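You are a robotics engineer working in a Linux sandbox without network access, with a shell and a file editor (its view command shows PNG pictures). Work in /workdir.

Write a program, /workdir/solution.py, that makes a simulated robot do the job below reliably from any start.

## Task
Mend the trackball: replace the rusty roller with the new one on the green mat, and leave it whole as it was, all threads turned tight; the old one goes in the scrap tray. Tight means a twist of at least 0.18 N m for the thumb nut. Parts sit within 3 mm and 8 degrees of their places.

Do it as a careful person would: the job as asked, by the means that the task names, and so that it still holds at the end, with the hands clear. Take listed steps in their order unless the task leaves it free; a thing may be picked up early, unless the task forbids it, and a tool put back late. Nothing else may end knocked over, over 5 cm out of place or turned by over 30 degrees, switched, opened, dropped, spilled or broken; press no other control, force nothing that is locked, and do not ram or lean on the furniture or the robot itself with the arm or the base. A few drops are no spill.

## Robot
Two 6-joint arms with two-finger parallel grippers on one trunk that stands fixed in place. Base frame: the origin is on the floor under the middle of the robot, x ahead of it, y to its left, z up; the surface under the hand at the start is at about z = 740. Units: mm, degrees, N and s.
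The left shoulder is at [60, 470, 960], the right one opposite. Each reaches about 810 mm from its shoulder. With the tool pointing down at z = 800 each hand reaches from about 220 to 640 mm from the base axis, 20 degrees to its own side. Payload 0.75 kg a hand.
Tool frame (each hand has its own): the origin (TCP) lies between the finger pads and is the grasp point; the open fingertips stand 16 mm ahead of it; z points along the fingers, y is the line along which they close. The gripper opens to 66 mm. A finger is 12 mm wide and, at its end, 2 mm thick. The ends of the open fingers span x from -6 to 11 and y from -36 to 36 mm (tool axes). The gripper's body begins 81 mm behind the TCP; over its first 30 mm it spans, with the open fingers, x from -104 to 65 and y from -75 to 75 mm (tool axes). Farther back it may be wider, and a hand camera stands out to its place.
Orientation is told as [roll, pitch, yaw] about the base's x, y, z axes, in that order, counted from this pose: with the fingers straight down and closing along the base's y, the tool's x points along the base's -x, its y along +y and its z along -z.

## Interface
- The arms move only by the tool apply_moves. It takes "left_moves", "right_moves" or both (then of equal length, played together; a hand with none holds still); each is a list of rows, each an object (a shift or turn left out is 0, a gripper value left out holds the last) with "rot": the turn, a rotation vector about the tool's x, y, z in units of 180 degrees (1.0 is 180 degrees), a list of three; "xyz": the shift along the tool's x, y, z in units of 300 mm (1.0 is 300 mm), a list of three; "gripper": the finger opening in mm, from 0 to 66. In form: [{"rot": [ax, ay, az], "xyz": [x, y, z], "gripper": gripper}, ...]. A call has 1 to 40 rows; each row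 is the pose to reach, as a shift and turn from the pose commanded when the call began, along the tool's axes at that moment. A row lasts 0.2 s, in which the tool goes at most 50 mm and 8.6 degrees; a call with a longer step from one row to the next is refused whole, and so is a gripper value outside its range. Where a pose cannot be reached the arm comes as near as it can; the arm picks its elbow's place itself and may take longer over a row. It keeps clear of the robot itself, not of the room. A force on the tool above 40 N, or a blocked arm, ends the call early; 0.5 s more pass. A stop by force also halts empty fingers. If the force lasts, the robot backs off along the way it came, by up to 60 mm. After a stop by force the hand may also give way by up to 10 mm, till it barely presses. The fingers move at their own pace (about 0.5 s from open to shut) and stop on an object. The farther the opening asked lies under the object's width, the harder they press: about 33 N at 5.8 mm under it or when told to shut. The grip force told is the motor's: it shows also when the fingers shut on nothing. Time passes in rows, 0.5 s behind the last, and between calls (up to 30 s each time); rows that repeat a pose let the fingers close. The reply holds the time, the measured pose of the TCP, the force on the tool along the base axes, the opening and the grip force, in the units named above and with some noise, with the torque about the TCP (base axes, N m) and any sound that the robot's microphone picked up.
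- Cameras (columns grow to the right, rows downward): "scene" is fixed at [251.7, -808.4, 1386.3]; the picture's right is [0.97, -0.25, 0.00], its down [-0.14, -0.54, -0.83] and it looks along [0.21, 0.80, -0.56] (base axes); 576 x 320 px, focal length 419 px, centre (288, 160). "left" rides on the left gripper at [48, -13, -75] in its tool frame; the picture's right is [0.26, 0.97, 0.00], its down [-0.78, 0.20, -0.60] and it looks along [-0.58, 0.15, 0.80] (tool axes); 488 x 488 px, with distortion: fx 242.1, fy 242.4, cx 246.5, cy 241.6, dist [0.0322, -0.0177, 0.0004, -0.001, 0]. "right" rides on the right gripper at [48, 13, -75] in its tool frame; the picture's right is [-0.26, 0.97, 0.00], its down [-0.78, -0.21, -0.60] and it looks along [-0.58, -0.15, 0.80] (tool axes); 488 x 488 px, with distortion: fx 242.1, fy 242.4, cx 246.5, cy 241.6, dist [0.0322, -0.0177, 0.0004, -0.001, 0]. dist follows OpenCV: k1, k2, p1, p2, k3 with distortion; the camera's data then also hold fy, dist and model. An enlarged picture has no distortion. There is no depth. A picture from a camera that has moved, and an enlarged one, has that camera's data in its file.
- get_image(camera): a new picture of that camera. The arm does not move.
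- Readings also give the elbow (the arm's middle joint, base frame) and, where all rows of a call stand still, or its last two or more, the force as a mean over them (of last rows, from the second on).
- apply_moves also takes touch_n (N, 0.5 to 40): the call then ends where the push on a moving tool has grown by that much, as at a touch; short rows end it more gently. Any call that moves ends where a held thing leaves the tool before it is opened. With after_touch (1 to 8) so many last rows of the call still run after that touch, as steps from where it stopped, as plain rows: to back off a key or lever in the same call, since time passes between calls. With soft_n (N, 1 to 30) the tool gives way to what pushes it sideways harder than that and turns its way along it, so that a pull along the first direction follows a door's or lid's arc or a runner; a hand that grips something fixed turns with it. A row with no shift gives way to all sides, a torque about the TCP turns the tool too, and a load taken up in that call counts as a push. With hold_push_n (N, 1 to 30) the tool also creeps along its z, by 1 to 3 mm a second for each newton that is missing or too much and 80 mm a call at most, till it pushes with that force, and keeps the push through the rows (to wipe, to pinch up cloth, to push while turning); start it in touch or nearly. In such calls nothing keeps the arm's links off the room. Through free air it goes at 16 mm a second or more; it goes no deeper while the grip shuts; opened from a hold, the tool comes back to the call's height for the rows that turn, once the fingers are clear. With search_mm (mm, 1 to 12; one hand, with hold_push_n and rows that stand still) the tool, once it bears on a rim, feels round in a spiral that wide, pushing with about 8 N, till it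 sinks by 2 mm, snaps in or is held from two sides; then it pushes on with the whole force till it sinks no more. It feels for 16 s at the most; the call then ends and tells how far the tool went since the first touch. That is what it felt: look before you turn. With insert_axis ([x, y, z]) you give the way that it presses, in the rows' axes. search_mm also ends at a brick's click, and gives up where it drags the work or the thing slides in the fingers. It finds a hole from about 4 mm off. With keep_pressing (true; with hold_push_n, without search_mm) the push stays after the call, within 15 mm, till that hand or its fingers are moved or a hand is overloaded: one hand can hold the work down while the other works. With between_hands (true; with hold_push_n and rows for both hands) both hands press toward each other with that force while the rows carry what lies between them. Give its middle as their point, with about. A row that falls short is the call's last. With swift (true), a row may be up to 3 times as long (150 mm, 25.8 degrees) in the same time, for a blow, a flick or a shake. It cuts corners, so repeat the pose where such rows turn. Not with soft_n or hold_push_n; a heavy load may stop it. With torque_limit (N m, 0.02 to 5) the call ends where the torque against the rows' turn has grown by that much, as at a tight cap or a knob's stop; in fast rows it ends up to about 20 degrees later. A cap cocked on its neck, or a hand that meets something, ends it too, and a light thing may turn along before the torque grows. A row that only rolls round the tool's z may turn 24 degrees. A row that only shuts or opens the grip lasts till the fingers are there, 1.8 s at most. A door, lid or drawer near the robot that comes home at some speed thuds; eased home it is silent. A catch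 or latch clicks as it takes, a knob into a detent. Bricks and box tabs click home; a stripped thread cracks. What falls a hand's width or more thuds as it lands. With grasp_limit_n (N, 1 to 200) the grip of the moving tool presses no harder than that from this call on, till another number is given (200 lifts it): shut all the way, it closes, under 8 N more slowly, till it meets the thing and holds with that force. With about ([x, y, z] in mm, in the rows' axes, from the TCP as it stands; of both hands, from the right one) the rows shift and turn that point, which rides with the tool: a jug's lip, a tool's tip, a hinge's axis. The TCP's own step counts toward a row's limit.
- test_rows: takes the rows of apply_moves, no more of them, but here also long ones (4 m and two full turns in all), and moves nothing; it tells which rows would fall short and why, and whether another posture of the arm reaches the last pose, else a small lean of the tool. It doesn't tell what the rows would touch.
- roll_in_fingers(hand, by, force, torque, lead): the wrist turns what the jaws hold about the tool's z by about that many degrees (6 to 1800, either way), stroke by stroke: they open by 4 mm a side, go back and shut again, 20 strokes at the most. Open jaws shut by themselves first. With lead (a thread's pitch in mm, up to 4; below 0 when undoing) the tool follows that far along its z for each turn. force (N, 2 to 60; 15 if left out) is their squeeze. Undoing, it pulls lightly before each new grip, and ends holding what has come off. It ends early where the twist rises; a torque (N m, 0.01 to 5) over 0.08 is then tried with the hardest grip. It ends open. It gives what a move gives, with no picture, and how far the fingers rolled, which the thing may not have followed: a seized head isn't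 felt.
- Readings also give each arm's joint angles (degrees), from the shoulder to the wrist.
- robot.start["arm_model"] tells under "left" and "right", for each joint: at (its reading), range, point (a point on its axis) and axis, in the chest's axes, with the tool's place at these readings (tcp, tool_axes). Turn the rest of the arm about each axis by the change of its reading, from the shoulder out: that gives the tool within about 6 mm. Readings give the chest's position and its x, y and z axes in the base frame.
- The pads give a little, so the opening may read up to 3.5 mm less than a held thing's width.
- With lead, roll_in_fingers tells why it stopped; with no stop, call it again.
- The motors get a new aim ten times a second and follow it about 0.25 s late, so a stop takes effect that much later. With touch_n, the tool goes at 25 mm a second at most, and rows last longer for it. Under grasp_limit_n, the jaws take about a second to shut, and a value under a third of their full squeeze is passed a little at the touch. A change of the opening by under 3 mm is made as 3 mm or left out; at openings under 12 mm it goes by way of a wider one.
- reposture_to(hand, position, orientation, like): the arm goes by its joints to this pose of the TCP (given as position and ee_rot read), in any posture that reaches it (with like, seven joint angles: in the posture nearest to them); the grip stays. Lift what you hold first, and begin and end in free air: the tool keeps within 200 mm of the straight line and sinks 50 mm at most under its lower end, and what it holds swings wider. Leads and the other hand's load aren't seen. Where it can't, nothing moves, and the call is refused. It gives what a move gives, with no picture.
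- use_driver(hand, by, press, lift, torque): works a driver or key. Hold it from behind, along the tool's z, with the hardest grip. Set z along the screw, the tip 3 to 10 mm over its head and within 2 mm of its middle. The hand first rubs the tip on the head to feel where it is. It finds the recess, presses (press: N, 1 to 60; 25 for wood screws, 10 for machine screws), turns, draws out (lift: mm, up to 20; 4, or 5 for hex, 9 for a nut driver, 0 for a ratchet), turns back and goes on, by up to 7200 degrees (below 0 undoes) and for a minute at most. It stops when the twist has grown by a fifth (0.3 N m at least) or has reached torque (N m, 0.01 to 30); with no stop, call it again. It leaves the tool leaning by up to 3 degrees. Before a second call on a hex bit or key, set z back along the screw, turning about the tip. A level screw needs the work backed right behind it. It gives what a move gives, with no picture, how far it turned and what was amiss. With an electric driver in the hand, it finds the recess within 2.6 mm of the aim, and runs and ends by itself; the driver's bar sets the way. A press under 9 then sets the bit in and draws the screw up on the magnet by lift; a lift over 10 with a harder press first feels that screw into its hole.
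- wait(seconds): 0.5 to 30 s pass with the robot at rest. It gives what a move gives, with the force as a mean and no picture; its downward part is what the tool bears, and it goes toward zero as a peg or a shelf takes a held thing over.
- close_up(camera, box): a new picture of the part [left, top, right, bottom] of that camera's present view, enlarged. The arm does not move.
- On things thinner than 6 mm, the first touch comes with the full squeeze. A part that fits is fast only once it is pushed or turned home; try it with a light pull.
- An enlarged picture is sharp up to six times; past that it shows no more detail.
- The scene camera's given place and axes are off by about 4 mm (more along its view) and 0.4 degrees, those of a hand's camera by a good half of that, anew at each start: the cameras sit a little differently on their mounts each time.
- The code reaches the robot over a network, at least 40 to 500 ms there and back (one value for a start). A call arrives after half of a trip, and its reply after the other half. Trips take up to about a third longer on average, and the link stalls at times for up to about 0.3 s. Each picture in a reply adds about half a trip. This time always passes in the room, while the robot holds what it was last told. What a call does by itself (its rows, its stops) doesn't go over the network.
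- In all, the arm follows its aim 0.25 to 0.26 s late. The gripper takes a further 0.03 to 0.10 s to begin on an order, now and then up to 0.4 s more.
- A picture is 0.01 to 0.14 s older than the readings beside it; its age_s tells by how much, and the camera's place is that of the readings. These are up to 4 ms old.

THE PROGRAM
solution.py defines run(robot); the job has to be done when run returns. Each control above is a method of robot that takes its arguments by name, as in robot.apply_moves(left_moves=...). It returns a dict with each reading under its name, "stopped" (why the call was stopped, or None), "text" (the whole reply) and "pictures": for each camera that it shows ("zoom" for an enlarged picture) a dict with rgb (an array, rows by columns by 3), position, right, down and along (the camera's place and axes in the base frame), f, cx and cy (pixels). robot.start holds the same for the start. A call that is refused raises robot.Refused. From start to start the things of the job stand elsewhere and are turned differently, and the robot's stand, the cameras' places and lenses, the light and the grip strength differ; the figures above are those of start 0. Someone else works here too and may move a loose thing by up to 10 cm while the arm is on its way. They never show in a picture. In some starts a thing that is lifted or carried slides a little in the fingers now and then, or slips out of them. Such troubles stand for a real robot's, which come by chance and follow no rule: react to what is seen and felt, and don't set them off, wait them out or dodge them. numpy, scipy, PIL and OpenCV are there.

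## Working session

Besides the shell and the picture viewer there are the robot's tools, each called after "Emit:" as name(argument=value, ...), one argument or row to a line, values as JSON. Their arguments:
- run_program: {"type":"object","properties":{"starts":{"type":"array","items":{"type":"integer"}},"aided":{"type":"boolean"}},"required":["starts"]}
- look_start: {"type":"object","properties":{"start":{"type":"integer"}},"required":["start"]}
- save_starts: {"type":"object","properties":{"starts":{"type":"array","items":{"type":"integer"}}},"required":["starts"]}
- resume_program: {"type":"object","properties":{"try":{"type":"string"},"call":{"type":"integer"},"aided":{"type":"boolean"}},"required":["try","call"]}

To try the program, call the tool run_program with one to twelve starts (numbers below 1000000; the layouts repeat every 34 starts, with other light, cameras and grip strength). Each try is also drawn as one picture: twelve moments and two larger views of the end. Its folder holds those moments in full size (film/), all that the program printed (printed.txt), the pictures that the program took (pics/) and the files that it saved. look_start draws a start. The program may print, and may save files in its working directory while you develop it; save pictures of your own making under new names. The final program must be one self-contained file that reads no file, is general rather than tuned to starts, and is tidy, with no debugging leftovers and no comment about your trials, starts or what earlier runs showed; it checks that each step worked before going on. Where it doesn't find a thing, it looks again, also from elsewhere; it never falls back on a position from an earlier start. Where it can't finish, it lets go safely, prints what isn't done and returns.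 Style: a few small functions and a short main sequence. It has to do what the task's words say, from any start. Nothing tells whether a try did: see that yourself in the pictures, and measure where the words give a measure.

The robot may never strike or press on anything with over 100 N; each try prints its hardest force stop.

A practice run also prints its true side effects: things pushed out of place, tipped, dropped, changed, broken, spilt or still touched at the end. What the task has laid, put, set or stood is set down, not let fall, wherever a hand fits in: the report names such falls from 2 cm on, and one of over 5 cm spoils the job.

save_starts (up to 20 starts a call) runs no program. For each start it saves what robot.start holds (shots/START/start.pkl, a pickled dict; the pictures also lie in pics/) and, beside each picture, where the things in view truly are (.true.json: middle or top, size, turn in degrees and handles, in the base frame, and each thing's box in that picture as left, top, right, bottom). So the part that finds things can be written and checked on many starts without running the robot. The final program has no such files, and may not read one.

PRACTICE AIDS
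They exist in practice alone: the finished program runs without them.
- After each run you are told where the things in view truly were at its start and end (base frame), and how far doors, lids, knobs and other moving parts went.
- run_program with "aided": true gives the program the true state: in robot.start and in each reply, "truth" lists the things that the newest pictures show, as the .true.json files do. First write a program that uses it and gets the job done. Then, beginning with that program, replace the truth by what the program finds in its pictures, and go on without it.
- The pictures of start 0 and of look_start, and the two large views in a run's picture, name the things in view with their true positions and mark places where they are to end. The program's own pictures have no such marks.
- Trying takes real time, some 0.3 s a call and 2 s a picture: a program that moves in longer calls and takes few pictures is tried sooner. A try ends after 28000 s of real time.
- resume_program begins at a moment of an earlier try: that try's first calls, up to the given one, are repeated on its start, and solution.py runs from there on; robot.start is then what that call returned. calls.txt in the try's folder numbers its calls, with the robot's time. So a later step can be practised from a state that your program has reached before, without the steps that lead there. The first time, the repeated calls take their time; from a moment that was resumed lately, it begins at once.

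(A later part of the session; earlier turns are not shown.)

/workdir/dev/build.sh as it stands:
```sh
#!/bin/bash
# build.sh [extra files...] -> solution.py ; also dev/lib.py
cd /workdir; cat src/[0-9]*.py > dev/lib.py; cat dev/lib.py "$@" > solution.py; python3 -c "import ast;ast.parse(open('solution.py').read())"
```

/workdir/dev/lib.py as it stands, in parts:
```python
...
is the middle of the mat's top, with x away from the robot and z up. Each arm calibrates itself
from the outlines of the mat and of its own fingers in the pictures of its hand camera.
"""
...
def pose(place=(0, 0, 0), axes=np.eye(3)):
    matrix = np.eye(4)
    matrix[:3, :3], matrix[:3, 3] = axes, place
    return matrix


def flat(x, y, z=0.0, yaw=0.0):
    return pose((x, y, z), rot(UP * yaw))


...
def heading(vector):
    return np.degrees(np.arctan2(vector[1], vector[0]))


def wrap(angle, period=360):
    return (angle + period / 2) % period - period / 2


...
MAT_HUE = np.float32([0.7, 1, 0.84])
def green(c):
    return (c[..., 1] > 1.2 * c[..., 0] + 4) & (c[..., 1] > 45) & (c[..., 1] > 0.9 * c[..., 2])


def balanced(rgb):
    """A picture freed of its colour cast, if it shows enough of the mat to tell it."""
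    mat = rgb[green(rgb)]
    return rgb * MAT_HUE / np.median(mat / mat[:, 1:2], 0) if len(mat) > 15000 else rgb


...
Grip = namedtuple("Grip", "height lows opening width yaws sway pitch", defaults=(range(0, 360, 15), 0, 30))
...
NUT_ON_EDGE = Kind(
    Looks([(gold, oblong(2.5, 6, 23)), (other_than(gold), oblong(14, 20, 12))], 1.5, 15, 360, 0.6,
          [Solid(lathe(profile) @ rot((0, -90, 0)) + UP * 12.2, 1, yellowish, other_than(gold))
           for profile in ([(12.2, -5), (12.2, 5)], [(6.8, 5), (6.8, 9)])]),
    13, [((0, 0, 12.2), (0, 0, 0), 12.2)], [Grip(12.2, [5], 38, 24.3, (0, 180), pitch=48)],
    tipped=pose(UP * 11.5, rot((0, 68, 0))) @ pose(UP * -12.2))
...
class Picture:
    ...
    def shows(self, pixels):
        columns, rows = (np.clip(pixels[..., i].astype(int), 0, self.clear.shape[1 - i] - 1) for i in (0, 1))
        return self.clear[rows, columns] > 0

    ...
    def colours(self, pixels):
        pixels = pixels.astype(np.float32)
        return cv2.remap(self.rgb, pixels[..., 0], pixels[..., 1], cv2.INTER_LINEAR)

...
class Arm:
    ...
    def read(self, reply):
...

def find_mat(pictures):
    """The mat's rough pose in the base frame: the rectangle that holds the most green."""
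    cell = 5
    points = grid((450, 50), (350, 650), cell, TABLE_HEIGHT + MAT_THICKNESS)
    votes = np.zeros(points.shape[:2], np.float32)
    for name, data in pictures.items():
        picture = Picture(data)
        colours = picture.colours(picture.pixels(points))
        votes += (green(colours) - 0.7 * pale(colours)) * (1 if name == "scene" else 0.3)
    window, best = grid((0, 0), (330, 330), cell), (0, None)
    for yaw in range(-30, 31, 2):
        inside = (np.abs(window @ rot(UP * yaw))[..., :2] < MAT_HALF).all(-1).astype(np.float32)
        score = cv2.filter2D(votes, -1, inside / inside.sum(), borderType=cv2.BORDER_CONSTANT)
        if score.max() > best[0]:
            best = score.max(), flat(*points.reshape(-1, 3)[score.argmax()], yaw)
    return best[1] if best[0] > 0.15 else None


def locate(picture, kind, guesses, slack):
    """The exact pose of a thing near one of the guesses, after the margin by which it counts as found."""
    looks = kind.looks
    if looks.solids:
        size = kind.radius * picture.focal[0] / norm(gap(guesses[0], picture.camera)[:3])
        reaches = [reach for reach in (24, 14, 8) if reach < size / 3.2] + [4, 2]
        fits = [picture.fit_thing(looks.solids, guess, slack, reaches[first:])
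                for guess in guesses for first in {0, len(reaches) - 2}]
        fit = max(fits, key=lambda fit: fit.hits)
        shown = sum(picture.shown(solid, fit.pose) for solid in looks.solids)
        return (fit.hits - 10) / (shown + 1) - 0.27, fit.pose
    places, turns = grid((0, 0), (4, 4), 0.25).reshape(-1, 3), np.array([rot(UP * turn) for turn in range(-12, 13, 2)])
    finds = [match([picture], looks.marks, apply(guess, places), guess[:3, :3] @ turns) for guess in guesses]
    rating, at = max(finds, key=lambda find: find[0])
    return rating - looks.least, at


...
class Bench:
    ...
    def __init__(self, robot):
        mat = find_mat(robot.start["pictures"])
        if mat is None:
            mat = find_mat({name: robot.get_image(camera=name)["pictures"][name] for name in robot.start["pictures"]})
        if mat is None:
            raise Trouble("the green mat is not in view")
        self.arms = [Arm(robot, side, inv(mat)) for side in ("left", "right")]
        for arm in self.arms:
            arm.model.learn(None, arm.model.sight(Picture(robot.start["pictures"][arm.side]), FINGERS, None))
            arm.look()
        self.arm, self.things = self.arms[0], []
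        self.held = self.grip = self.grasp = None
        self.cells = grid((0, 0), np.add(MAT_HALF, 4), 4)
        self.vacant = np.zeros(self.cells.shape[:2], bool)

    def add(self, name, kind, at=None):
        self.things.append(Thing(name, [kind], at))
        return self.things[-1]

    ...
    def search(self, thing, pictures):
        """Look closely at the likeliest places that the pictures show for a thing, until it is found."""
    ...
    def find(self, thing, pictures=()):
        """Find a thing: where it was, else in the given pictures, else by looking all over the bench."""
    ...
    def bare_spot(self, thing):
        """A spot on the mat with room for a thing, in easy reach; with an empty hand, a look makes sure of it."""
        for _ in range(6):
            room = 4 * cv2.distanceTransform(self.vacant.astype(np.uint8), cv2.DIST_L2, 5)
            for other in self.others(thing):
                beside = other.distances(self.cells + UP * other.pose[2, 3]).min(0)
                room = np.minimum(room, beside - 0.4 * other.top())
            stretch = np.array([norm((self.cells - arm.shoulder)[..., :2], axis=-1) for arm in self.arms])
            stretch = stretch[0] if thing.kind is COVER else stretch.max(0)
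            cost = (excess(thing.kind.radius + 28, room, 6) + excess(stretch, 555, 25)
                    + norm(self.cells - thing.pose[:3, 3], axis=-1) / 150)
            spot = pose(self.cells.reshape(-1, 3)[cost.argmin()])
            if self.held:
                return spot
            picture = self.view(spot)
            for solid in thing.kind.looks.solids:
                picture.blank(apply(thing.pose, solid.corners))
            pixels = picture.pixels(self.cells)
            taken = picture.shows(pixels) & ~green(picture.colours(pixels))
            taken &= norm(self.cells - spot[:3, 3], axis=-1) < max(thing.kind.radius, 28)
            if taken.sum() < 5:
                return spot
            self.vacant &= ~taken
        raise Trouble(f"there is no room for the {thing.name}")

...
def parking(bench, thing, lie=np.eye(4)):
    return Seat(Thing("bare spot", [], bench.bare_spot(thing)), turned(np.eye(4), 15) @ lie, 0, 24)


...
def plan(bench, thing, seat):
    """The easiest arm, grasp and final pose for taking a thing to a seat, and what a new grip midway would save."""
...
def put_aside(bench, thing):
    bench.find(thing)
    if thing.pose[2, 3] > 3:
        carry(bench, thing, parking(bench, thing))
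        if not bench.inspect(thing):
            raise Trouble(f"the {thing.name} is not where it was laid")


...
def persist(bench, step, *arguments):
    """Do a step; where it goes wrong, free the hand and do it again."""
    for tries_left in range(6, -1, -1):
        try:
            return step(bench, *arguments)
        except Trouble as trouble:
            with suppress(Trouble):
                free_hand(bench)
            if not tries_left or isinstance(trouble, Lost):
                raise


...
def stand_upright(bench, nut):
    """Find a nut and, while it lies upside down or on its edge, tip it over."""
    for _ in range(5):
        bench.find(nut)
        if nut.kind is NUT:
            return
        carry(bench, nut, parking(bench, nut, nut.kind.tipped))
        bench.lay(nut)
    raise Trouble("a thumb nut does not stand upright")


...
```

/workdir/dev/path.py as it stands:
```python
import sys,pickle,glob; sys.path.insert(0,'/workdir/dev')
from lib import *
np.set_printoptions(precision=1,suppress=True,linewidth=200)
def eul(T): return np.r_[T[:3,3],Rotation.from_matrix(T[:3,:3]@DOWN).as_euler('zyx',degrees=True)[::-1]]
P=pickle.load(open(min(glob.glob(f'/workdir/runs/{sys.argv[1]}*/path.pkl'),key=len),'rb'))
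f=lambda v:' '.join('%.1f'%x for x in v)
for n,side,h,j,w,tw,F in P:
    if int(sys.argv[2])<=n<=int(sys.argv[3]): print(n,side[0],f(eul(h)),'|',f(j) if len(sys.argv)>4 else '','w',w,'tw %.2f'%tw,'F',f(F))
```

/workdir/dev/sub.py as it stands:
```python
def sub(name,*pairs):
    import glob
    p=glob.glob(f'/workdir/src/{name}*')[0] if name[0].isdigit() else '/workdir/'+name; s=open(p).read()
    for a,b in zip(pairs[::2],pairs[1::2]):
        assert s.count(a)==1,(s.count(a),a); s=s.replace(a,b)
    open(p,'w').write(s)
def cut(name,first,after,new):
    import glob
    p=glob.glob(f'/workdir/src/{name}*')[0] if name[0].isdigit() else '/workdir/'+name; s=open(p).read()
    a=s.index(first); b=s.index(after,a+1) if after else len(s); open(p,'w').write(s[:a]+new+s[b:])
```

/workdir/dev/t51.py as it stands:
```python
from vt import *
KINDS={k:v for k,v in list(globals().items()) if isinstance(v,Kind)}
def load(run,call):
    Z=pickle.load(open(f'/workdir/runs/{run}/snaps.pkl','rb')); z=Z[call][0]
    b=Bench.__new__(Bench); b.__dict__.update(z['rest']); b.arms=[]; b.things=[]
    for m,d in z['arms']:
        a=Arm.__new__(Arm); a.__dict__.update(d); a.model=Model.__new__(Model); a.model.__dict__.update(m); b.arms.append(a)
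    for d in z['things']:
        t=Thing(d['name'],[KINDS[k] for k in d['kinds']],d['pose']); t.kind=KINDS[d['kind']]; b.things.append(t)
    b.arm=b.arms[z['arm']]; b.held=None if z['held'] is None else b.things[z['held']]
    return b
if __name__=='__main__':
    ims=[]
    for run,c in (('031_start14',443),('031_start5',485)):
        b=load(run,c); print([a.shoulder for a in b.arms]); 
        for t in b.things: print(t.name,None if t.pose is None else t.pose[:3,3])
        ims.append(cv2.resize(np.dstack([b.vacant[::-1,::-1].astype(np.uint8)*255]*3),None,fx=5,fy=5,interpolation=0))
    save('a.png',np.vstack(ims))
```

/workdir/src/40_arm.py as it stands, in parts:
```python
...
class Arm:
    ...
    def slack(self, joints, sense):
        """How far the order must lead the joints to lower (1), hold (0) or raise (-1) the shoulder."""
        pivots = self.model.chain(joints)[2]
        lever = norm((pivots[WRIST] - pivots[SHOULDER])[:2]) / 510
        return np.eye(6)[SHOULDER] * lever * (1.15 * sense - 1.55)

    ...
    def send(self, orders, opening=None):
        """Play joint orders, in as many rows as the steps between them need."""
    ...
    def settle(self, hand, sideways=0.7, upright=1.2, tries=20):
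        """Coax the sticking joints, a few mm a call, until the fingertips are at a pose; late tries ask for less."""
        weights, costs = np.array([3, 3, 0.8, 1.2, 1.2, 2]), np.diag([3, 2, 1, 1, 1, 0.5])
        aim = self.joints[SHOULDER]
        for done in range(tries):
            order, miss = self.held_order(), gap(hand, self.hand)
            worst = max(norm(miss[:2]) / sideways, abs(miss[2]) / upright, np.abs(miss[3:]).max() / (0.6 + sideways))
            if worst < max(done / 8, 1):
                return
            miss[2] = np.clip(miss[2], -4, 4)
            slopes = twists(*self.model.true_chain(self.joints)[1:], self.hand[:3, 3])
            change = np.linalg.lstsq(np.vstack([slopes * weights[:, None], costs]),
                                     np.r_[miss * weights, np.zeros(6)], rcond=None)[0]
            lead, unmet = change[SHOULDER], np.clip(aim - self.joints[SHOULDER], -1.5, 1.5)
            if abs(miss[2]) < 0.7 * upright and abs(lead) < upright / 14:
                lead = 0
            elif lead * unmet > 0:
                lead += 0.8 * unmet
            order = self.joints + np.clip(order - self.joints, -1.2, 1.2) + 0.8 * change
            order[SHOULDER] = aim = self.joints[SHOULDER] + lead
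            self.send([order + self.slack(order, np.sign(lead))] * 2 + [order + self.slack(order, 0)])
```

View /workdir/view/a.png

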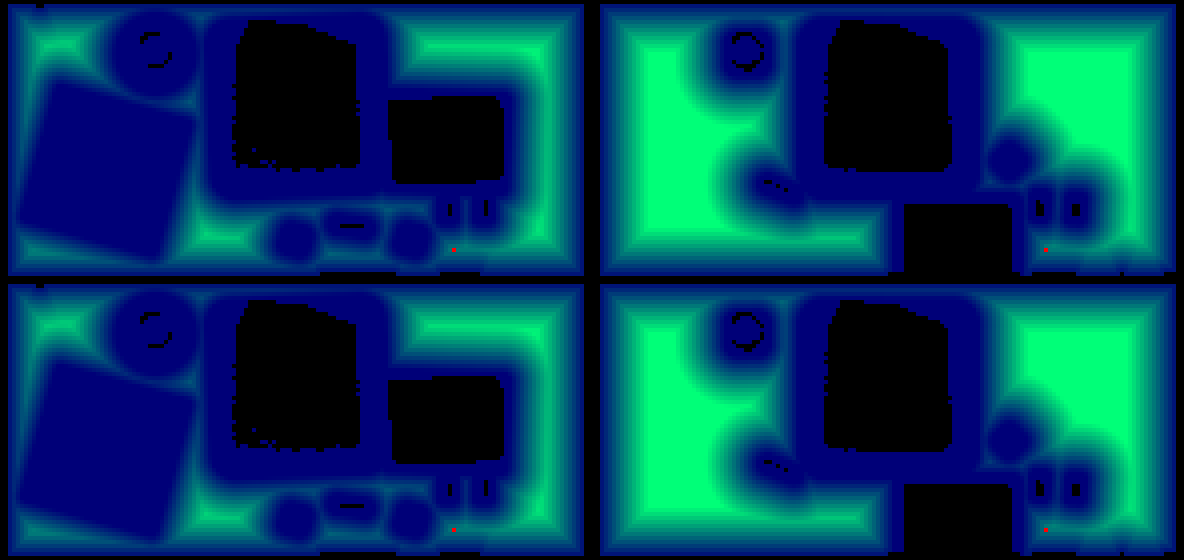

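Emit:
save_starts(
  starts=[1000,1001,1002,1003,1004,1005,1006,1007,1008,1009,1010,1011,1012,1013,1014,1015,1016,1017,1018,38],
)

```text
shots/1000: start.pkl, pics/000_scene.true.json, pics/000_right.true.json, pics/000_left.true.json
shots/1001: start.pkl, pics/000_scene.true.json, pics/000_right.true.json, pics/000_left.true.json
shots/1002: start.pkl, pics/000_scene.true.json, pics/000_right.true.json, pics/000_left.true.json
shots/1003: start.pkl, pics/000_scene.true.json, pics/000_right.true.json, pics/000_left.true.json
shots/1004: start.pkl, pics/000_scene.true.json, pics/000_right.true.json, pics/000_left.true.json
shots/1005: start.pkl, pics/000_scene.true.json, pics/000_right.true.json, pics/000_left.true.json
shots/1006: start.pkl, pics/000_scene.true.json, pics/000_right.true.json, pics/000_left.true.json
shots/1007: start.pkl, pics/000_scene.true.json, pics/000_right.true.json, pics/000_left.true.json
shots/1008: start.pkl, pics/000_scene.true.json, pics/000_right.true.json, pics/000_left.true.json
shots/1009: start.pkl, pics/000_scene.true.json, pics/000_right.true.json, pics/000_left.true.json
shots/1010: start.pkl, pics/000_scene.true.json, pics/000_right.true.json, pics/000_left.true.json
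shots/1011: start.pkl, pics/000_scene.true.json, pics/000_right.true.json, pics/000_left.true.json
shots/1012: start.pkl, pics/000_scene.true.json, pics/000_right.true.json, pics/000_left.true.json
shots/1013: start.pkl, pics/000_scene.true.json, pics/000_right.true.json, pics/000_left.true.json
shots/1014: start.pkl, pics/000_scene.true.json, pics/000_right.true.json, pics/000_left.true.json
shots/1015: start.pkl, pics/000_scene.true.json, pics/000_right.true.json, pics/000_left.true.json
shots/1016: start.pkl, pics/000_scene.true.json, pics/000_right.true.json, pics/000_left.true.json
shots/1017: start.pkl, pics/000_scene.true.json, pics/000_right.true.json, pics/000_left.true.json
shots/1018: start.pkl, pics/000_scene.true.json, pics/000_right.true.json, pics/000_left.true.json
shots/38: start.pkl, pics/000_scene.true.json, pics/000_right.true.json, pics/000_left.true.json
```

```bash
cd /workdir; grep -n "" runs/036_start63/notes.txt | awk -F: '{ $1=""; print }' | sed -n '/^ screw_on/,$p' | grep -v "jump\|wind\|cover" | cut -c1-150 | awk '/see .* thumb nut  /{c++; if(c>3&&c<14)next} {print}' | head -120
```

```text
   meas 671 thumb nut none true [ -99.  -235.     7.5] 78.0 0
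   meas 673 thumb nut none true [ -99.  -235.     7.5] 78.0 0
   meas 675 thumb nut none true [ -99.  -235.     7.5] 78.0 0
 stand_upright 675 thumb nut l
   see 677 thumb nut NUT [ -98.4 -234.7   -0.9  -29.8] true [ -99.  -235.     7.5] 78.0 0
   -> left cost 2.6 save 1.6 [  0.2  -0.1   3.9  -1.5  -2.6 -30. ]
 surround 677 thumb nut l
   see 680 thumb nut NUT [ -98.3 -234.8   -0.5  -29.4] true [ -99.  -235.     7.5] 78.0 0
 take 689 thumb nut l
   width 23.9 grasp [  0.5  -0.3   4.4  -1.7  -2.7 -30. ]
 set_down 697 l
   hold 700 None [  0.4  -0.5   3.5  -0.7  -2.6 -30.1] at [-19.1  48.6  71.9] true [-20.   48.   78.5] 97.0 0
   hold 702 None [  0.8  -0.4   2.9  -0.1  -2.8 -30.1] at [-19.7  50.8  72.2] true [-20.   50.   78.5] 96.0 1
   meas 726 thumb nut [-18.6  48.3  59.1  -0.2] true [-19.   48.   63.5] 96.0 0
   -> left cost 0.0 save 0.0 [  0.    0.    3.5  -0.    0.  -40. ]
 surround 726 thumb nut l
   see 729 thumb nut  [-18.6  48.2  59.1  -0.7] true [-19.   48.   63.5] 96.0 0
 spin 741 l
   see 743 thumb nut  [-18.9  48.1  56.2  -0.7] true [-20.   48.   62.5] -95.0 0
   see 745 thumb nut  [-18.9  48.5  55.9  -1. ] true [-20.   48.   62.5] 72.0 0
   see 800 thumb nut  [-18.5  49.   50.6  -0.5] true [-19.   49.   57.5] 74.0 0
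   see 811 thumb nut  [-18.4  49.4  50.5   0.4] true [-19.   49.   57.5] 65.0 0
   see 817 thumb nut  [-18.3  49.1  50.3   1.1] true [-19.   49.   57.5] 65.0 0
   meas 832 thumb nut [-19.2  49.4  52.6  -0. ] true [-19.   49.   57.5] 65.0 0
   meas 836 thumb nut none true [-104.  -113.     7.5] 89.0 0
   meas 838 thumb nut none true [-104.  -113.     7.5] 89.0 0
   meas 840 thumb nut none true [-104.  -113.     7.5] 89.0 0
 stand_upright 840 thumb nut l
   see 842 thumb nut NUT [-103.1 -113.4   -1.   -16.3] true [-104.  -113.     7.5] 89.0 0
   -> left cost 1.1 save 0.0 [  0.    0.    3.5  -0.    0.  -40. ]
 surround 842 thumb nut l
   see 845 thumb nut NUT [-103.  -113.1   -0.8  -16.4] true [-104.  -113.     7.5] 89.0 0
 take 853 thumb nut l
   width 24.2 grasp [  0.1  -0.    3.4   0.   -0.2 -39.9]
 set_down 860 l
   hold 863 None [ -0.9   0.1   2.4   0.6   0.1 -39.9] at [ 75.4 -45.8  76. ] true [ 74.  -46.   83.5] 105.0 0
   hold 865 None [ -0.5   0.1   1.9   0.7  -0.4 -39.8] at [ 74.7 -44.7  73. ] true [ 74.  -45.   80.5] 105.0 1
   settle 868 +20 (0.8,) [-1.2 -1.5  1.1  0.2 -0.3 -0.2]
   meas 900 thumb nut none true [ 77.  -46.   64.5] 99.0 32
   meas 902 thumb nut none true [ 77.  -46.   64.5] 99.0 32
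   meas 904 thumb nut none true [ 77.  -46.   64.5] 99.0 32
 TROUBLE 904 a thumb nut is not on its stud
 free_hand 904 l
   meas 908 thumb nut none true [ 77.  -46.   64.5] 99.0 32
   meas 910 thumb nut none true [ 77.  -46.   64.5] 99.0 32
   meas 912 thumb nut none true [ 77.  -46.   64.5] 99.0 32
 stand_upright 912 thumb nut l
   see 914 thumb nut NUT [ 79.8 -42.9  56.9   0.3] true [ 77.  -46.   64.5] 99.0 32
   -> left cost 0.3 save 0.0 [  0.    0.    3.5  -0.    0.  -80. ]
 surround 914 thumb nut l
   see 917 thumb nut NUT_OVERTURNED [ 80.3 -42.9  56.8  -0.2] true [ 77.  -46.   64.5] 99.0 32
 TROUBLE 917 the thumb nut is not as it was
 free_hand 917 l
   meas 921 thumb nut none true [ 77.  -46.   64.5] 99.0 32
   meas 923 thumb nut none true [ 77.  -46.   64.5] 99.0 32
   meas 925 thumb nut none true [ 77.  -46.   64.5] 99.0 32
 stand_upright 925 thumb nut l
   see 927 thumb nut NUT [ 80.1 -42.8  56.7   0.1] true [ 77.  -46.   64.5] 99.0 32
   -> left cost 0.3 save 0.0 [  0.    0.    3.5  -0.    0.  -80. ]
 surround 927 thumb nut l
   see 930 thumb nut NUT_OVERTURNED [ 80.4 -42.9  56.6   0.1] true [ 77.  -46.   64.5] 99.0 32
 TROUBLE 930 the thumb nut is not as it was
 free_hand 930 l
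   meas 934 thumb nut none true [ 77.  -46.   64.5] 99.0 32
   meas 936 thumb nut none true [ 77.  -46.   64.5] 99.0 32
   meas 938 thumb nut none true [ 77.  -46.   64.5] 99.0 32
 stand_upright 938 thumb nut l
   see 940 thumb nut NUT [ 79.9 -42.6  56.7   0.9] true [ 77.  -46.   64.5] 99.0 32
   -> left cost 0.3 save 0.0 [  0.    0.    3.5  -0.    0.  -80. ]
 surround 940 thumb nut l
   see 943 thumb nut NUT [ 80.3 -42.8  56.6   0.9] true [ 77.  -46.   64.5] 99.0 32
 take 951 thumb nut l
   width 23.2 grasp [ -0.1   0.6   2.7  -0.1   0.  -80. ]
 set_down 958 l
   hold 960 None [ -0.1   0.6   2.7  -0.1   0.  -80. ] at [ 75.1 -45.6  70.2] true [ 76.  -49.   79.5] 131.0 41
   hold 962 None [ -0.1   0.6   2.7  -0.1   0.  -80. ] at [ 72.6 -45.2  68.9] true [ 74.  -49.   77.5] 131.0 41
   settle 964 +14 (0.8,) [ 0.1 -0.7  2.1 -0.3 -0.3 -0. ]
   meas 989 thumb nut none true [179.  -78.    6.5] -25.0 90
   meas 991 thumb nut none true [179.  -78.    6.5] -25.0 90
   meas 993 thumb nut none true [179.  -78.    6.5] -25.0 90
 TROUBLE 993 a thumb nut is not on its stud
 free_hand 993 l
   meas 997 thumb nut none true [179.  -78.    6.5] -25.0 90
   meas 999 thumb nut none true [179.  -78.    6.5] -25.0 90
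   meas 1001 thumb nut none true [179.  -78.    6.5] -25.0 90
 stand_upright 1001 thumb nut l
   see 1003 thumb nut NUT NOT FOUND true [179.  -78.    6.5] -25.0 90
   see 1005 thumb nut NUT NOT FOUND true [179.  -78.    6.5] -25.0 90
   see 1007 thumb nut NUT NOT FOUND true [179.  -78.    6.5] -25.0 90
   see 1012 thumb nut NUT NOT FOUND true [179.  -78.    6.5] -25.0 90
   see 1016 thumb nut NUT NOT FOUND true [179.  -78.    6.5] -25.0 90
   see 1020 thumb nut NUT NOT FOUND true [179.  -78.    6.5] -25.0 90
   see 1023 thumb nut NUT NOT FOUND true [-19.   49.   57.5] 64.0 0
   see 1025 thumb nut NUT NOT FOUND true [-19.   49.   57.5] 64.0 0
   see 1027 thumb nut NUT NOT FOUND true [-19.   49.   57.5] 64.0 0
   see 1032 thumb nut NUT NOT FOUND true [179.  -78.    6.5] -25.0 90
   see 1036 thumb nut NUT_ON_EDGE [178.8 -77.6  -6.6  42.5] true [179.  -78.    6.5] -25.0 90
 TROUBLE 1039 the thumb nut or its place is out of reach
 free_hand 1039 l
   meas 1043 thumb nut none true [179.  -78.    6.5] -25.0 90
   meas 1045 thumb nut none true [179.  -78.    6.5] -25.0 90
   meas 1047 thumb nut none true [179.  -78.    6.5] -25.0 90
 stand_upright 1047 thumb nut l
   see 1050 thumb nut NUT NOT FOUND true [179.  -78.    6.5] -25.0 90
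   see 1054 thumb nut NUT_ON_EDGE [179.  -77.3  -6.6  48.4] true [179.  -78.    6.5] -25.0 90
 TROUBLE 1057 the thumb nut or its place is out of reach
 free_hand 1057 l
   meas 1061 thumb nut none true [179.  -78.    6.5] -25.0 90
   meas 1063 thumb nut none true [179.  -78.    6.5] -25.0 90
   meas 1065 thumb nut none true [179.  -78.    6.5] -25.0 90
 stand_upright 1065 thumb nut l
   see 1068 thumb nut NUT NOT FOUND true [179.  -78.    6.5] -25.0 90
   see 1071 thumb nut NUT_ON_EDGE [ 179.5  -76.4   -6.5 -124.1] true [179.  -78.    6.5] -25.0 90
 TROUBLE 1073 the thumb nut or its place is out of reach
 free_hand 1073 l
 END 1074 cpu 238 looks 222
```

```bash
cd /workdir; python3 dev/path.py 036_start63 862 898 j | cut -c1-170; python3 - <<'E'
import glob,re
tot={}
for f in glob.glob('/workdir/runs/03[3-6]_*/notes.txt'):
    name=None;prev=None;k=0
    for l in open(f):
        if l.startswith('set_down'): name=' '.join(l.split()[2:-1]);k=0
        if l.startswith('  width'): prev=l.split('grasp')[1].strip()
        if l.startswith('  hold'):
            g=re.search(r'\[.*?\]',l).group(0); same=g==prev; prev=g
            t=tot.setdefault((name,k),[0,0]); t[0]+=1;t[1]+=same;k+=1
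print(tot)
E
```

```text
862 l 74.6 -46.0 78.2 0.3 0.0 -40.0 | 39.3 46.0 60.7 -2.6 72.2 -0.4 w 24.2 tw 0.01 F -17.9 15.6 -1.2
864 l 74.3 -44.6 74.9 0.8 0.4 -40.0 | 39.3 46.5 60.4 -2.8 72.6 -0.3 w 24.2 tw -0.01 F -17.4 14.0 -0.6
866 l 76.6 -45.7 73.9 0.7 -0.1 -39.5 | 39.3 46.7 60.1 -3.1 72.2 0.3 w 24.2 tw 0.01 F -13.5 11.6 -2.3
867 l 77.6 -47.2 71.5 0.4 -0.6 -39.7 | 39.4 46.8 60.4 -3.1 71.3 0.2 w 24.2 tw 0.03 F 13.8 -9.9 1.7
868 l 75.9 -47.0 67.9 0.7 -0.3 -39.6 | 39.5 47.1 60.6 -3.1 71.2 0.4 w 24.2 tw -0.03 F 10.5 -8.1 0.0
869 l 75.7 -47.1 67.3 0.6 -0.3 -39.9 | 39.5 47.1 60.7 -3.1 71.1 0.1 w 24.2 tw -0.00 F 5.6 -4.2 0.2
870 l 76.0 -46.5 63.0 0.8 -0.3 -39.8 | 39.5 47.5 60.8 -3.3 70.7 0.3 w 24.2 tw -0.02 F 2.9 -2.1 -1.0
871 l 76.8 -47.7 61.3 0.6 -0.5 -39.7 | 39.5 47.7 60.8 -3.3 70.2 0.4 w 24.2 tw -0.04 F 11.7 -10.3 0.7
872 l 76.9 -47.1 59.7 0.8 -0.7 -39.6 | 39.6 47.8 61.0 -3.6 70.0 0.7 w 24.2 tw 0.02 F 9.8 -7.7 0.3
873 l 76.9 -47.0 59.5 0.7 -0.6 -40.0 | 39.5 47.8 61.1 -3.4 69.9 0.2 w 24.2 tw 0.00 F -4.0 4.4 -2.3
874 l 76.8 -47.0 59.6 0.7 -0.6 -40.0 | 39.5 47.7 61.1 -3.4 69.9 0.2 w 24.2 tw 0.01 F 7.0 -5.2 -1.7
875 l 76.7 -47.0 59.3 0.7 -0.6 -39.4 | 39.5 47.8 61.1 -3.4 69.9 0.8 w 24.2 tw -0.00 F 16.6 -12.8 0.0
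876 l 76.7 -47.0 59.2 0.7 -0.6 -39.7 | 39.5 47.7 61.1 -3.4 69.8 0.5 w 24.2 tw -0.01 F 18.3 -13.9 -0.4
877 l 73.7 -48.8 58.6 0.7 -0.3 -39.9 | 39.8 47.7 61.3 -3.2 69.9 0.5 w 24.2 tw -0.02 F -4.5 3.1 -4.9
878 l 73.8 -48.9 59.0 0.7 -0.3 -39.9 | 39.8 47.7 61.2 -3.2 70.0 0.5 w 24.2 tw 0.01 F -2.7 0.9 -4.0
879 l 74.0 -48.8 59.2 0.7 -0.3 -39.9 | 39.8 47.7 61.2 -3.2 70.0 0.4 w 24.2 tw 0.04 F 6.3 -8.8 -1.2
880 l 74.0 -48.7 59.2 0.7 -0.3 -40.0 | 39.8 47.7 61.2 -3.2 70.0 0.4 w 24.2 tw -0.03 F 7.5 -10.4 -1.4
881 l 74.1 -48.5 59.3 0.9 -0.5 -40.0 | 39.9 47.7 61.3 -3.5 70.0 0.5 w 24.2 tw 0.03 F 7.4 -10.9 -1.0
882 l 74.3 -48.5 59.4 1.0 -0.6 -39.6 | 39.9 47.7 61.3 -3.6 69.9 1.0 w 24.2 tw 0.03 F 1.7 -6.6 -2.5
883 l 74.4 -48.4 59.9 1.0 -0.7 -39.6 | 39.9 47.6 61.3 -3.7 70.0 1.0 w 24.2 tw 0.05 F -13.2 4.0 -2.7
884 l 74.6 -48.3 60.0 1.0 -0.7 -40.0 | 39.9 47.6 61.2 -3.7 70.0 0.6 w 24.2 tw 0.09 F 3.7 -11.3 -0.3
885 l 74.6 -48.3 59.7 1.0 -0.7 -40.0 | 39.9 47.6 61.3 -3.7 69.9 0.6 w 24.2 tw 0.03 F -1.3 -8.4 0.4
886 l 74.6 -48.3 59.5 1.0 -0.7 -40.0 | 39.9 47.6 61.3 -3.7 69.9 0.6 w 24.2 tw 0.05 F -1.5 -7.6 -0.6
887 l 74.6 -48.1 59.7 1.0 -0.7 -40.0 | 39.9 47.6 61.3 -3.7 69.9 0.6 w 24.2 tw 0.03 F -14.8 3.7 -3.7
888 l 74.8 -48.2 59.8 1.0 -0.7 -39.9 | 39.9 47.6 61.2 -3.7 69.9 0.7 w 24.2 tw 0.00 F 1.4 -11.3 -0.8
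889 l 79.1 -43.0 59.6 1.5 -1.2 -39.5 | 39.5 47.7 61.3 -4.5 69.8 0.9 w 38.8 tw -0.02 F 6.8 -11.7 0.4
890 l 78.7 -42.7 59.8 1.5 -1.0 -39.8 | 39.4 47.6 61.3 -4.3 70.0 0.5 w 38.8 tw -0.02 F -0.1 -4.8 -4.0
891 l 78.4 -41.9 62.0 1.7 -0.8 -39.4 | 39.4 47.5 61.1 -4.3 70.5 0.8 w 38.8 tw -0.04 F -1.4 -3.7 -4.2
892 l 80.6 -41.5 64.9 1.7 -1.1 -39.4 | 39.3 47.4 60.6 -4.5 70.8 0.8 w 38.8 tw 0.05 F -6.7 2.5 -4.1
893 l 84.1 -39.7 71.7 1.5 -1.8 -39.1 | 39.0 46.7 60.7 -4.8 70.9 0.9 w 38.4 tw 0.04 F -5.4 5.1 -3.0
894 l 81.8 -39.6 72.8 1.5 -1.1 -39.1 | 39.0 46.7 60.4 -4.3 71.7 0.7 w 38.4 tw -0.00 F 12.5 -9.4 -1.5
895 l 80.0 -41.2 72.9 1.5 -1.0 -39.5 | 39.2 46.7 60.4 -4.3 71.8 0.6 w 38.4 tw 0.03 F 2.6 -1.5 -0.3
896 l 77.6 -39.4 93.8 2.0 -0.5 -39.4 | 39.2 45.1 59.3 -4.3 75.2 0.6 w 38.4 tw 0.00 F 9.8 -8.6 -2.1
897 l 27.2 1.4 106.6 0.4 0.3 -37.9 | 38.4 30.6 82.9 -2.6 65.7 0.9 w 66.0 tw -0.10 F 15.1 -12.3 -1.7
{('', 0): [196, 71], ('', 1): [194, 82]}
```

```bash
cd /workdir; cat > dev/t72.py <<'E'
import sys,glob,pickle,json; sys.path.insert(0,'dev')
from lib import *
import lib
np.set_printoptions(precision=2,suppress=True,linewidth=200)
rows={}
starts={d.split('/')[-1]:(lambda d=d:pickle.load(open(d+'/start.pkl','rb'))) for d in glob.glob('shots/*')}
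def imgs():
    seen=set()
    for d in sorted(glob.glob('shots/*'))+sorted(glob.glob('runs/03*')):
        s=d.split('/')[-1].split('start')[-1]
        if s in seen: continue
        seen.add(s)
        for cam in ('scene','left','right'):
            im=cv2.imread(f'{d}/pics/000_{cam}.png')
            if im is not None: yield s,cam,im[...,::-1].astype(np.float32)
for s,cam,c in imgs():
    r,g,b=np.moveaxis(c,-1,0)
    m=(g*g>1.35*r*b)&(g>r)&(g>45)&(g>0.9*b)
    h=np.median(c[m]/c[m][:,1:2],0)
    rows.setdefault(cam,[]).append((int(s),m.sum(),green(c).sum()/m.sum(),h[0],h[2],1/h[0]/h[2],np.median(g[m])))
for cam,v in rows.items():
    v=np.array(v); print(cam,len(v)); print(' min',v.min(0)[1:],v[v.argmin(0),0][1:]);print(' med',np.median(v,0)[1:],'sd',v.std(0)[1:]);print(' max',v.max(0)[1:],v[v.argmax(0),0][1:])
E
python3 dev/t72.py
```

```text
scene 77
 min [4529.      0.1     0.64    0.77    1.56   96.  ] [1012.   38.   64.    6.   38. 1006.]
 med [11551.       0.97     0.71     0.84     1.67   126.  ] sd [3068.5     0.11    0.03    0.03    0.04   11.26]
 max [19847.       1.04     0.83     0.92     1.76   155.  ] [1011.   40.   38.   64.   28.   98.]
left 77
 min [32672.       0.94     0.61     0.76     1.59   104.  ] [1016.   43.   20.   43. 1015.   64.]
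 med [50013.       0.99     0.7      0.84     1.68   123.  ] sd [8595.88    0.02    0.03    0.04    0.03   10.73]
 max [72262.       1.03     0.75     0.93     1.79   159.  ] [12. 10. 43. 27. 20. 63.]
right 77
 min [22869.       0.81     0.63     0.77     1.56    85.  ] [ 3. 14. 31. 43. 25. 32.]
 med [37220.       0.98     0.7      0.85     1.67   125.  ] sd [7325.34    0.02    0.03    0.03    0.04   13.81]
 max [55000.       1.03     0.77     0.94     1.78   158.  ] [  23.   25.   14.   25. 1013.   25.]
```

```bash
cd /workdir; PYTHONPATH=dev python3 - <<'E'
from sub import *
sub('20','''    mat = rgb[green(rgb)]
    return rgb * MAT_HUE / np.median(mat / mat[:, 1:2], 0) if len(mat) > 15000 else rgb
''','''    lit = rgb[rgb[..., 1] > 45]
    casts = lit / lit[:, 1:2] / MAT_HUE
    casts = casts[(np.abs(casts - 1).max(1) < 0.3) & (np.abs(casts.prod(1) - 1) < 0.2)]
    return rgb / np.median(casts, 0) if len(casts) > 3000 else rgb
''')
sub('60','''            taken = picture.shows(pixels) & ~green(picture.colours(pixels))
''','''            taken = self.vacant & picture.shows(pixels) & ~green(picture.colours(pixels))
''')
E
dev/build.sh dev/devtools.py; cat > dev/t73.py <<'E'
import sys,glob,pickle,json; sys.path.insert(0,'dev')
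import lib
from lib import *
np.set_printoptions(precision=1,suppress=True,linewidth=200)
src=open('dev/lib.py').read()
a=src.index('def find_mat'); b=src.index('def locate(')
exec(src[a:b].replace('return best[1] if best[0] > 0.15 else None','return best'))
res=[]
for d in sorted(glob.glob('shots/*'),key=lambda d:int(d.split('/')[1])):
    n=int(d.split('/')[1])
    if len(sys.argv)>1 and n<int(sys.argv[1]): continue
    s=pickle.load(open(d+'/start.pkl','rb')); sc,m=find_mat(s['pictures'])
    T=None
    for cam in ('scene','left','right'):
        t=json.load(open(f'{d}/pics/000_{cam}.true.json')); t=t if isinstance(t,list) else [e for v in t.values() if isinstance(v,list) for e in v]
        for e in t:
            if e.get('name')=='green mat': T=e
    res.append((n,sc,*(m[:2,3]-T['centre'][:2]),wrap(heading(m[:,0])-T['yaw'],90),*T['centre'][:2],wrap(T['yaw'],90)))
res=np.array(res); np.set_printoptions(precision=2)
print(res[np.argsort(res[:,1])[:5]]); print(res.min(0),res.max(0),sep='\n')
E
python3 dev/t73.py; python3 - <<'E'
import pickle,glob,numpy as np
D=[]
for r in glob.glob('/workdir/runs/036_*'):
    s,c=pickle.load(open(r+'/log.pkl','rb'))
    last={}
    for n,k,rep in c:
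        for side in('left','right'):
            p=rep.get(side+'_position')
            if p is None: continue
            if n=='reposture_to' and k['hand']==side and side in last: D.append(np.subtract(p,last[side]))
            last[side]=p
D=np.array(D); print(len(D),np.percentile(np.linalg.norm(D[:,:2],axis=1),[50,90,99]),np.percentile(D[:,2],[1,10,50,90,99]))
E
```

```text
[[1002.      0.34   -5.     -5.      0.    415.    130.      0.  ]
 [  14.      0.44    0.     -5.      0.    415.     80.      0.  ]
 [1015.      0.45   -5.      0.      0.    415.    180.      0.  ]
 [1000.      0.46   -5.      0.      0.    415.     80.      0.  ]
 [1007.      0.48    0.      5.      0.    415.     80.      0.  ]]
[  0.     0.34 -15.   -15.     0.   365.   -20.     0.  ]
[1018.      0.93   10.     15.      0.    465.    180.      0.  ]
157 [0.5        1.12689056 2.13146257] [-4.732 -1.52  -0.1    0.7    1.776]
```

Emit:
save_starts(
  starts=[1019,1020,1021,1022,1023,1024,1025,1026,1027,1028,1029,1030,1031,1032,1033,1034,1035,1036,1037,1038],
)

```text
shots/1019: start.pkl, pics/000_scene.true.json, pics/000_right.true.json, pics/000_left.true.json
shots/1020: start.pkl, pics/000_scene.true.json, pics/000_right.true.json, pics/000_left.true.json
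shots/1021: start.pkl, pics/000_scene.true.json, pics/000_right.true.json, pics/000_left.true.json
shots/1022: start.pkl, pics/000_scene.true.json, pics/000_right.true.json, pics/000_left.true.json
shots/1023: start.pkl, pics/000_scene.true.json, pics/000_right.true.json, pics/000_left.true.json
shots/1024: start.pkl, pics/000_scene.true.json, pics/000_right.true.json, pics/000_left.true.json
shots/1025: start.pkl, pics/000_scene.true.json, pics/000_right.true.json, pics/000_left.true.json
shots/1026: start.pkl, pics/000_scene.true.json, pics/000_right.true.json, pics/000_left.true.json
shots/1027: start.pkl, pics/000_scene.true.json, pics/000_right.true.json, pics/000_left.true.json
shots/1028: start.pkl, pics/000_scene.true.json, pics/000_right.true.json, pics/000_left.true.json
shots/1029: start.pkl, pics/000_scene.true.json, pics/000_right.true.json, pics/000_left.true.json
shots/1030: start.pkl, pics/000_scene.true.json, pics/000_right.true.json, pics/000_left.true.json
shots/1031: start.pkl, pics/000_scene.true.json, pics/000_right.true.json, pics/000_left.true.json
shots/1032: start.pkl, pics/000_scene.true.json, pics/000_right.true.json, pics/000_left.true.json
shots/1033: start.pkl, pics/000_scene.true.json, pics/000_right.true.json, pics/000_left.true.json
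shots/1034: start.pkl, pics/000_scene.true.json, pics/000_right.true.json, pics/000_left.true.json
shots/1035: start.pkl, pics/000_scene.true.json, pics/000_right.true.json, pics/000_left.true.json
shots/1036: start.pkl, pics/000_scene.true.json, pics/000_right.true.json, pics/000_left.true.json
shots/1037: start.pkl, pics/000_scene.true.json, pics/000_right.true.json, pics/000_left.true.json
shots/1038: start.pkl, pics/000_scene.true.json, pics/000_right.true.json, pics/000_left.true.json
```

```bash
cd /workdir; grep -c "self.vacant & picture" src/60_bench.py; python3 dev/t73.py 1019; grep -E "settle.*\((0.8|1.0),\)" runs/03[3-6]_*/notes.txt | sed 's/runs.//; s/.notes.txt//' | cut -c1-110; grep -h TROUBLE runs/03[4-6]_*/notes.txt | cut -d' ' -f3- | cut -c1-70 | sort | uniq -c | sort -rn
```

```text
1
[[1034.      0.53    0.    -10.      0.    415.     80.      0.  ]
 [1037.      0.54   -5.      5.      0.    465.    130.      0.  ]
 [1028.      0.54    0.    -10.      0.    465.    180.      0.  ]
 [1023.      0.59    0.    -15.      0.    465.    130.      0.  ]
 [1025.      0.65   -5.    -10.      0.    465.    130.      0.  ]]
[1019.      0.53  -10.    -15.      0.    365.    -20.      0.  ]
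[1038.      0.86   10.      5.      0.    465.    180.      0.  ]
033_start1:  settle 996 +17 (0.8,) [-1.3  0.2 -1.  -0.1 -0.1  0.1]
033_start24:  settle 678 +15 (0.8,) [-0.7 -0.5  0.1 -0.2 -0.1  0.1]
033_start31:  settle 878 +20 (0.8,) [ 2.8 -2.6 40.8  0.5  0.5 -0. ]
033_start33:  settle 580 +20 (0.8,) [ 0.9 -1.  16.7 -0.8 -1.2 -0.1]
033_start4:  settle 709 +12 (1.0,) [ 0.4 -1.   1.5 -0.4 -0.3 -0.1]
035_start49:  settle 692 +14 (0.8,) [-0.6  0.9 -0.2  0.  -0.2  0. ]
035_start65:  settle 830 +14 (0.8,) [ 0.7  0.7  2.1 -0.4 -0.2 -0.1]
036_start42:  settle 668 +20 (0.8,) [-1.4  1.2 -0.1  0.1  0.1  0. ]
036_start63:  settle 868 +20 (0.8,) [-1.2 -1.5  1.1  0.2 -0.3 -0.2]
036_start63:  settle 964 +14 (0.8,) [ 0.1 -0.7  2.1 -0.3 -0.3 -0. ]
      7 there is no room for the thumb nut
      7 there is no room for the rusty roller
      4 the fingers did not close on the rusty roller
      3 the thumb nut or its place is out of reach
      3 the new roller is not in its place
      2 the thumb nut is not as it was
      2 the scrap tray is not where it was
      2 the rusty roller is not in its place
      2 the left arm was stopped: stopped in row 5 (left hand): the held thing
      2 the left arm was stopped: stopped in row 3 (left hand): the held thing
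      2 a thumb nut is not on its stud
      1 the rusty roller or its place is out of reach
```

```bash
cd /workdir; PYTHONPATH=dev python3 - <<'E'
from sub import *
sub('25','[Grip(12.2, [5], 38, 24.3, (0, 180), pitch=48)]','[Grip(12.2, [2, 5], 38, 24.3, (0, 180), sway=20, pitch=48)]')
sub('40','''            self.send([order + self.slack(order, np.sign(lead))] * 2 + [order + self.slack(order, 0)])
''','''            self.send([order + self.slack(order, np.sign(lead))] * 2 + [order + self.slack(order, 0)])
        self.send([self.joints + self.slack(self.joints, 0)])
''','''        """Coax the sticking joints, a few mm a call, until the fingertips are at a pose; late tries ask for less."""
''','''        """Coax the sticking joints, a few mm a call, until the fingertips are at a pose.

        Late tries ask for less. Where none gets there, the arm stops pushing.
        """
''')
sub('80','''    """Find a nut and, while it lies upside down or on its edge, tip it over."""
    for _ in range(5):
        bench.find(nut)
''','''    """Get a nut onto the mat and, while it lies upside down or on its edge, tip it over."""
    for _ in range(5):
        put_aside(bench, nut)
''')
sub('70','range(6, -1, -1)','range(9, -1, -1)')
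E
dev/build.sh dev/devtools.py; cat > dev/t74.py <<'E'
import sys; sys.path.insert(0,'dev')
import t51
from t51 import *
b=load('036_start63',1036); nut=b.things[4]; nut.kind=NUT_ON_EDGE; nut.missed=[]
b.held=nut; nut.pose=flat(179,-78,-6.5,42); seat=parking(b,nut,NUT_ON_EDGE.tipped); seat0=parking(b,nut); b.held=None
print([a.shoulder for a in b.arms], seat.base.pose[:3,3])
for place in ((179,-78,-6.5),(120,-130,0),(160,100,-6.5),(-180,0,-6.5)):
  for yaw in range(0,360,45):
    nut.pose=flat(*place,yaw); o=[]
    for s in (seat,seat0):
        try: p,sv=plan(b,nut,s); o.append('%s %.0f/%.0f'%(p.arm.side[0],p.cost,sv))
        except Trouble as e: o.append('X')
    print(yaw,o,end=' | ')
  print()
E
python3 dev/t74.py
```

```text
[array([-350.77,  292.51,  214.61]), array([-357.07, -646.94,  215.67])] [ -99. -234.    0.]
0 ['l 53/32', 'l 20/8'] | 45 ['l 71/49', 'l 21/7'] | 90 ['l 361/337', 'l 23/7'] | 135 ['l 1057/1035', 'l 20/7'] | 180 ['l 644/623', 'l 20/8'] | 225 ['l 92/70', 'l 21/7'] | 270 ['l 73/49', 'l 23/7'] | 315 ['l 55/34', 'l 20/7'] | 
0 ['l 87/36', 'l 48/4'] | 45 ['l 90/61', 'l 27/7'] | 90 ['r 97/45', 'l 49/5'] | 135 ['l 1011/967', 'l 43/8'] | 180 ['r 421/369', 'l 48/4'] | 225 ['l 77/49', 'l 27/7'] | 270 ['l 89/37', 'l 49/5'] | 315 ['l 79/36', 'l 43/8'] | 
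0 ['l 53/45', 'l 4/3'] | 45 ['l 54/43', 'l 6/4'] | 90 ['l 60/50', 'l 4/2'] | 135 ['l 143/131', 'l 8/4'] | 180 ['l 264/255', 'l 4/3'] | 225 ['l 78/67', 'l 6/4'] | 270 ['l 57/46', 'l 4/2'] | 315 ['l 53/40', 'l 8/4'] | 
0 ['l 966/950', 'l 18/9'] | 45 ['l 768/749', 'l 19/8'] | 90 ['l 67/46', 'l 24/10'] | 135 ['l 54/36', 'l 18/7'] | 180 ['l 54/37', 'l 18/9'] | 225 ['l 54/35', 'l 19/8'] | 270 ['l 68/46', 'l 24/10'] | 315 ['r 318/300', 'l 18/7'] | 
```

```bash
cd /workdir; grep -c "put_aside(bench, nut)" src/80_nuts.py; grep -c "sway=20, pitch=48" src/25_kinds.py; dev/build.sh dev/devtools.py; python3 dev/lint.py dev/lib.py; rm -rf src_v4; cp -r src src_v4; df -h . | tail -1
```

```text
2
1
undefined set()
unused {'run', '_', '__init__'}
attrs? set()
lines 1415 long []
/dev/vda        252G   12G   70G  15% /
```

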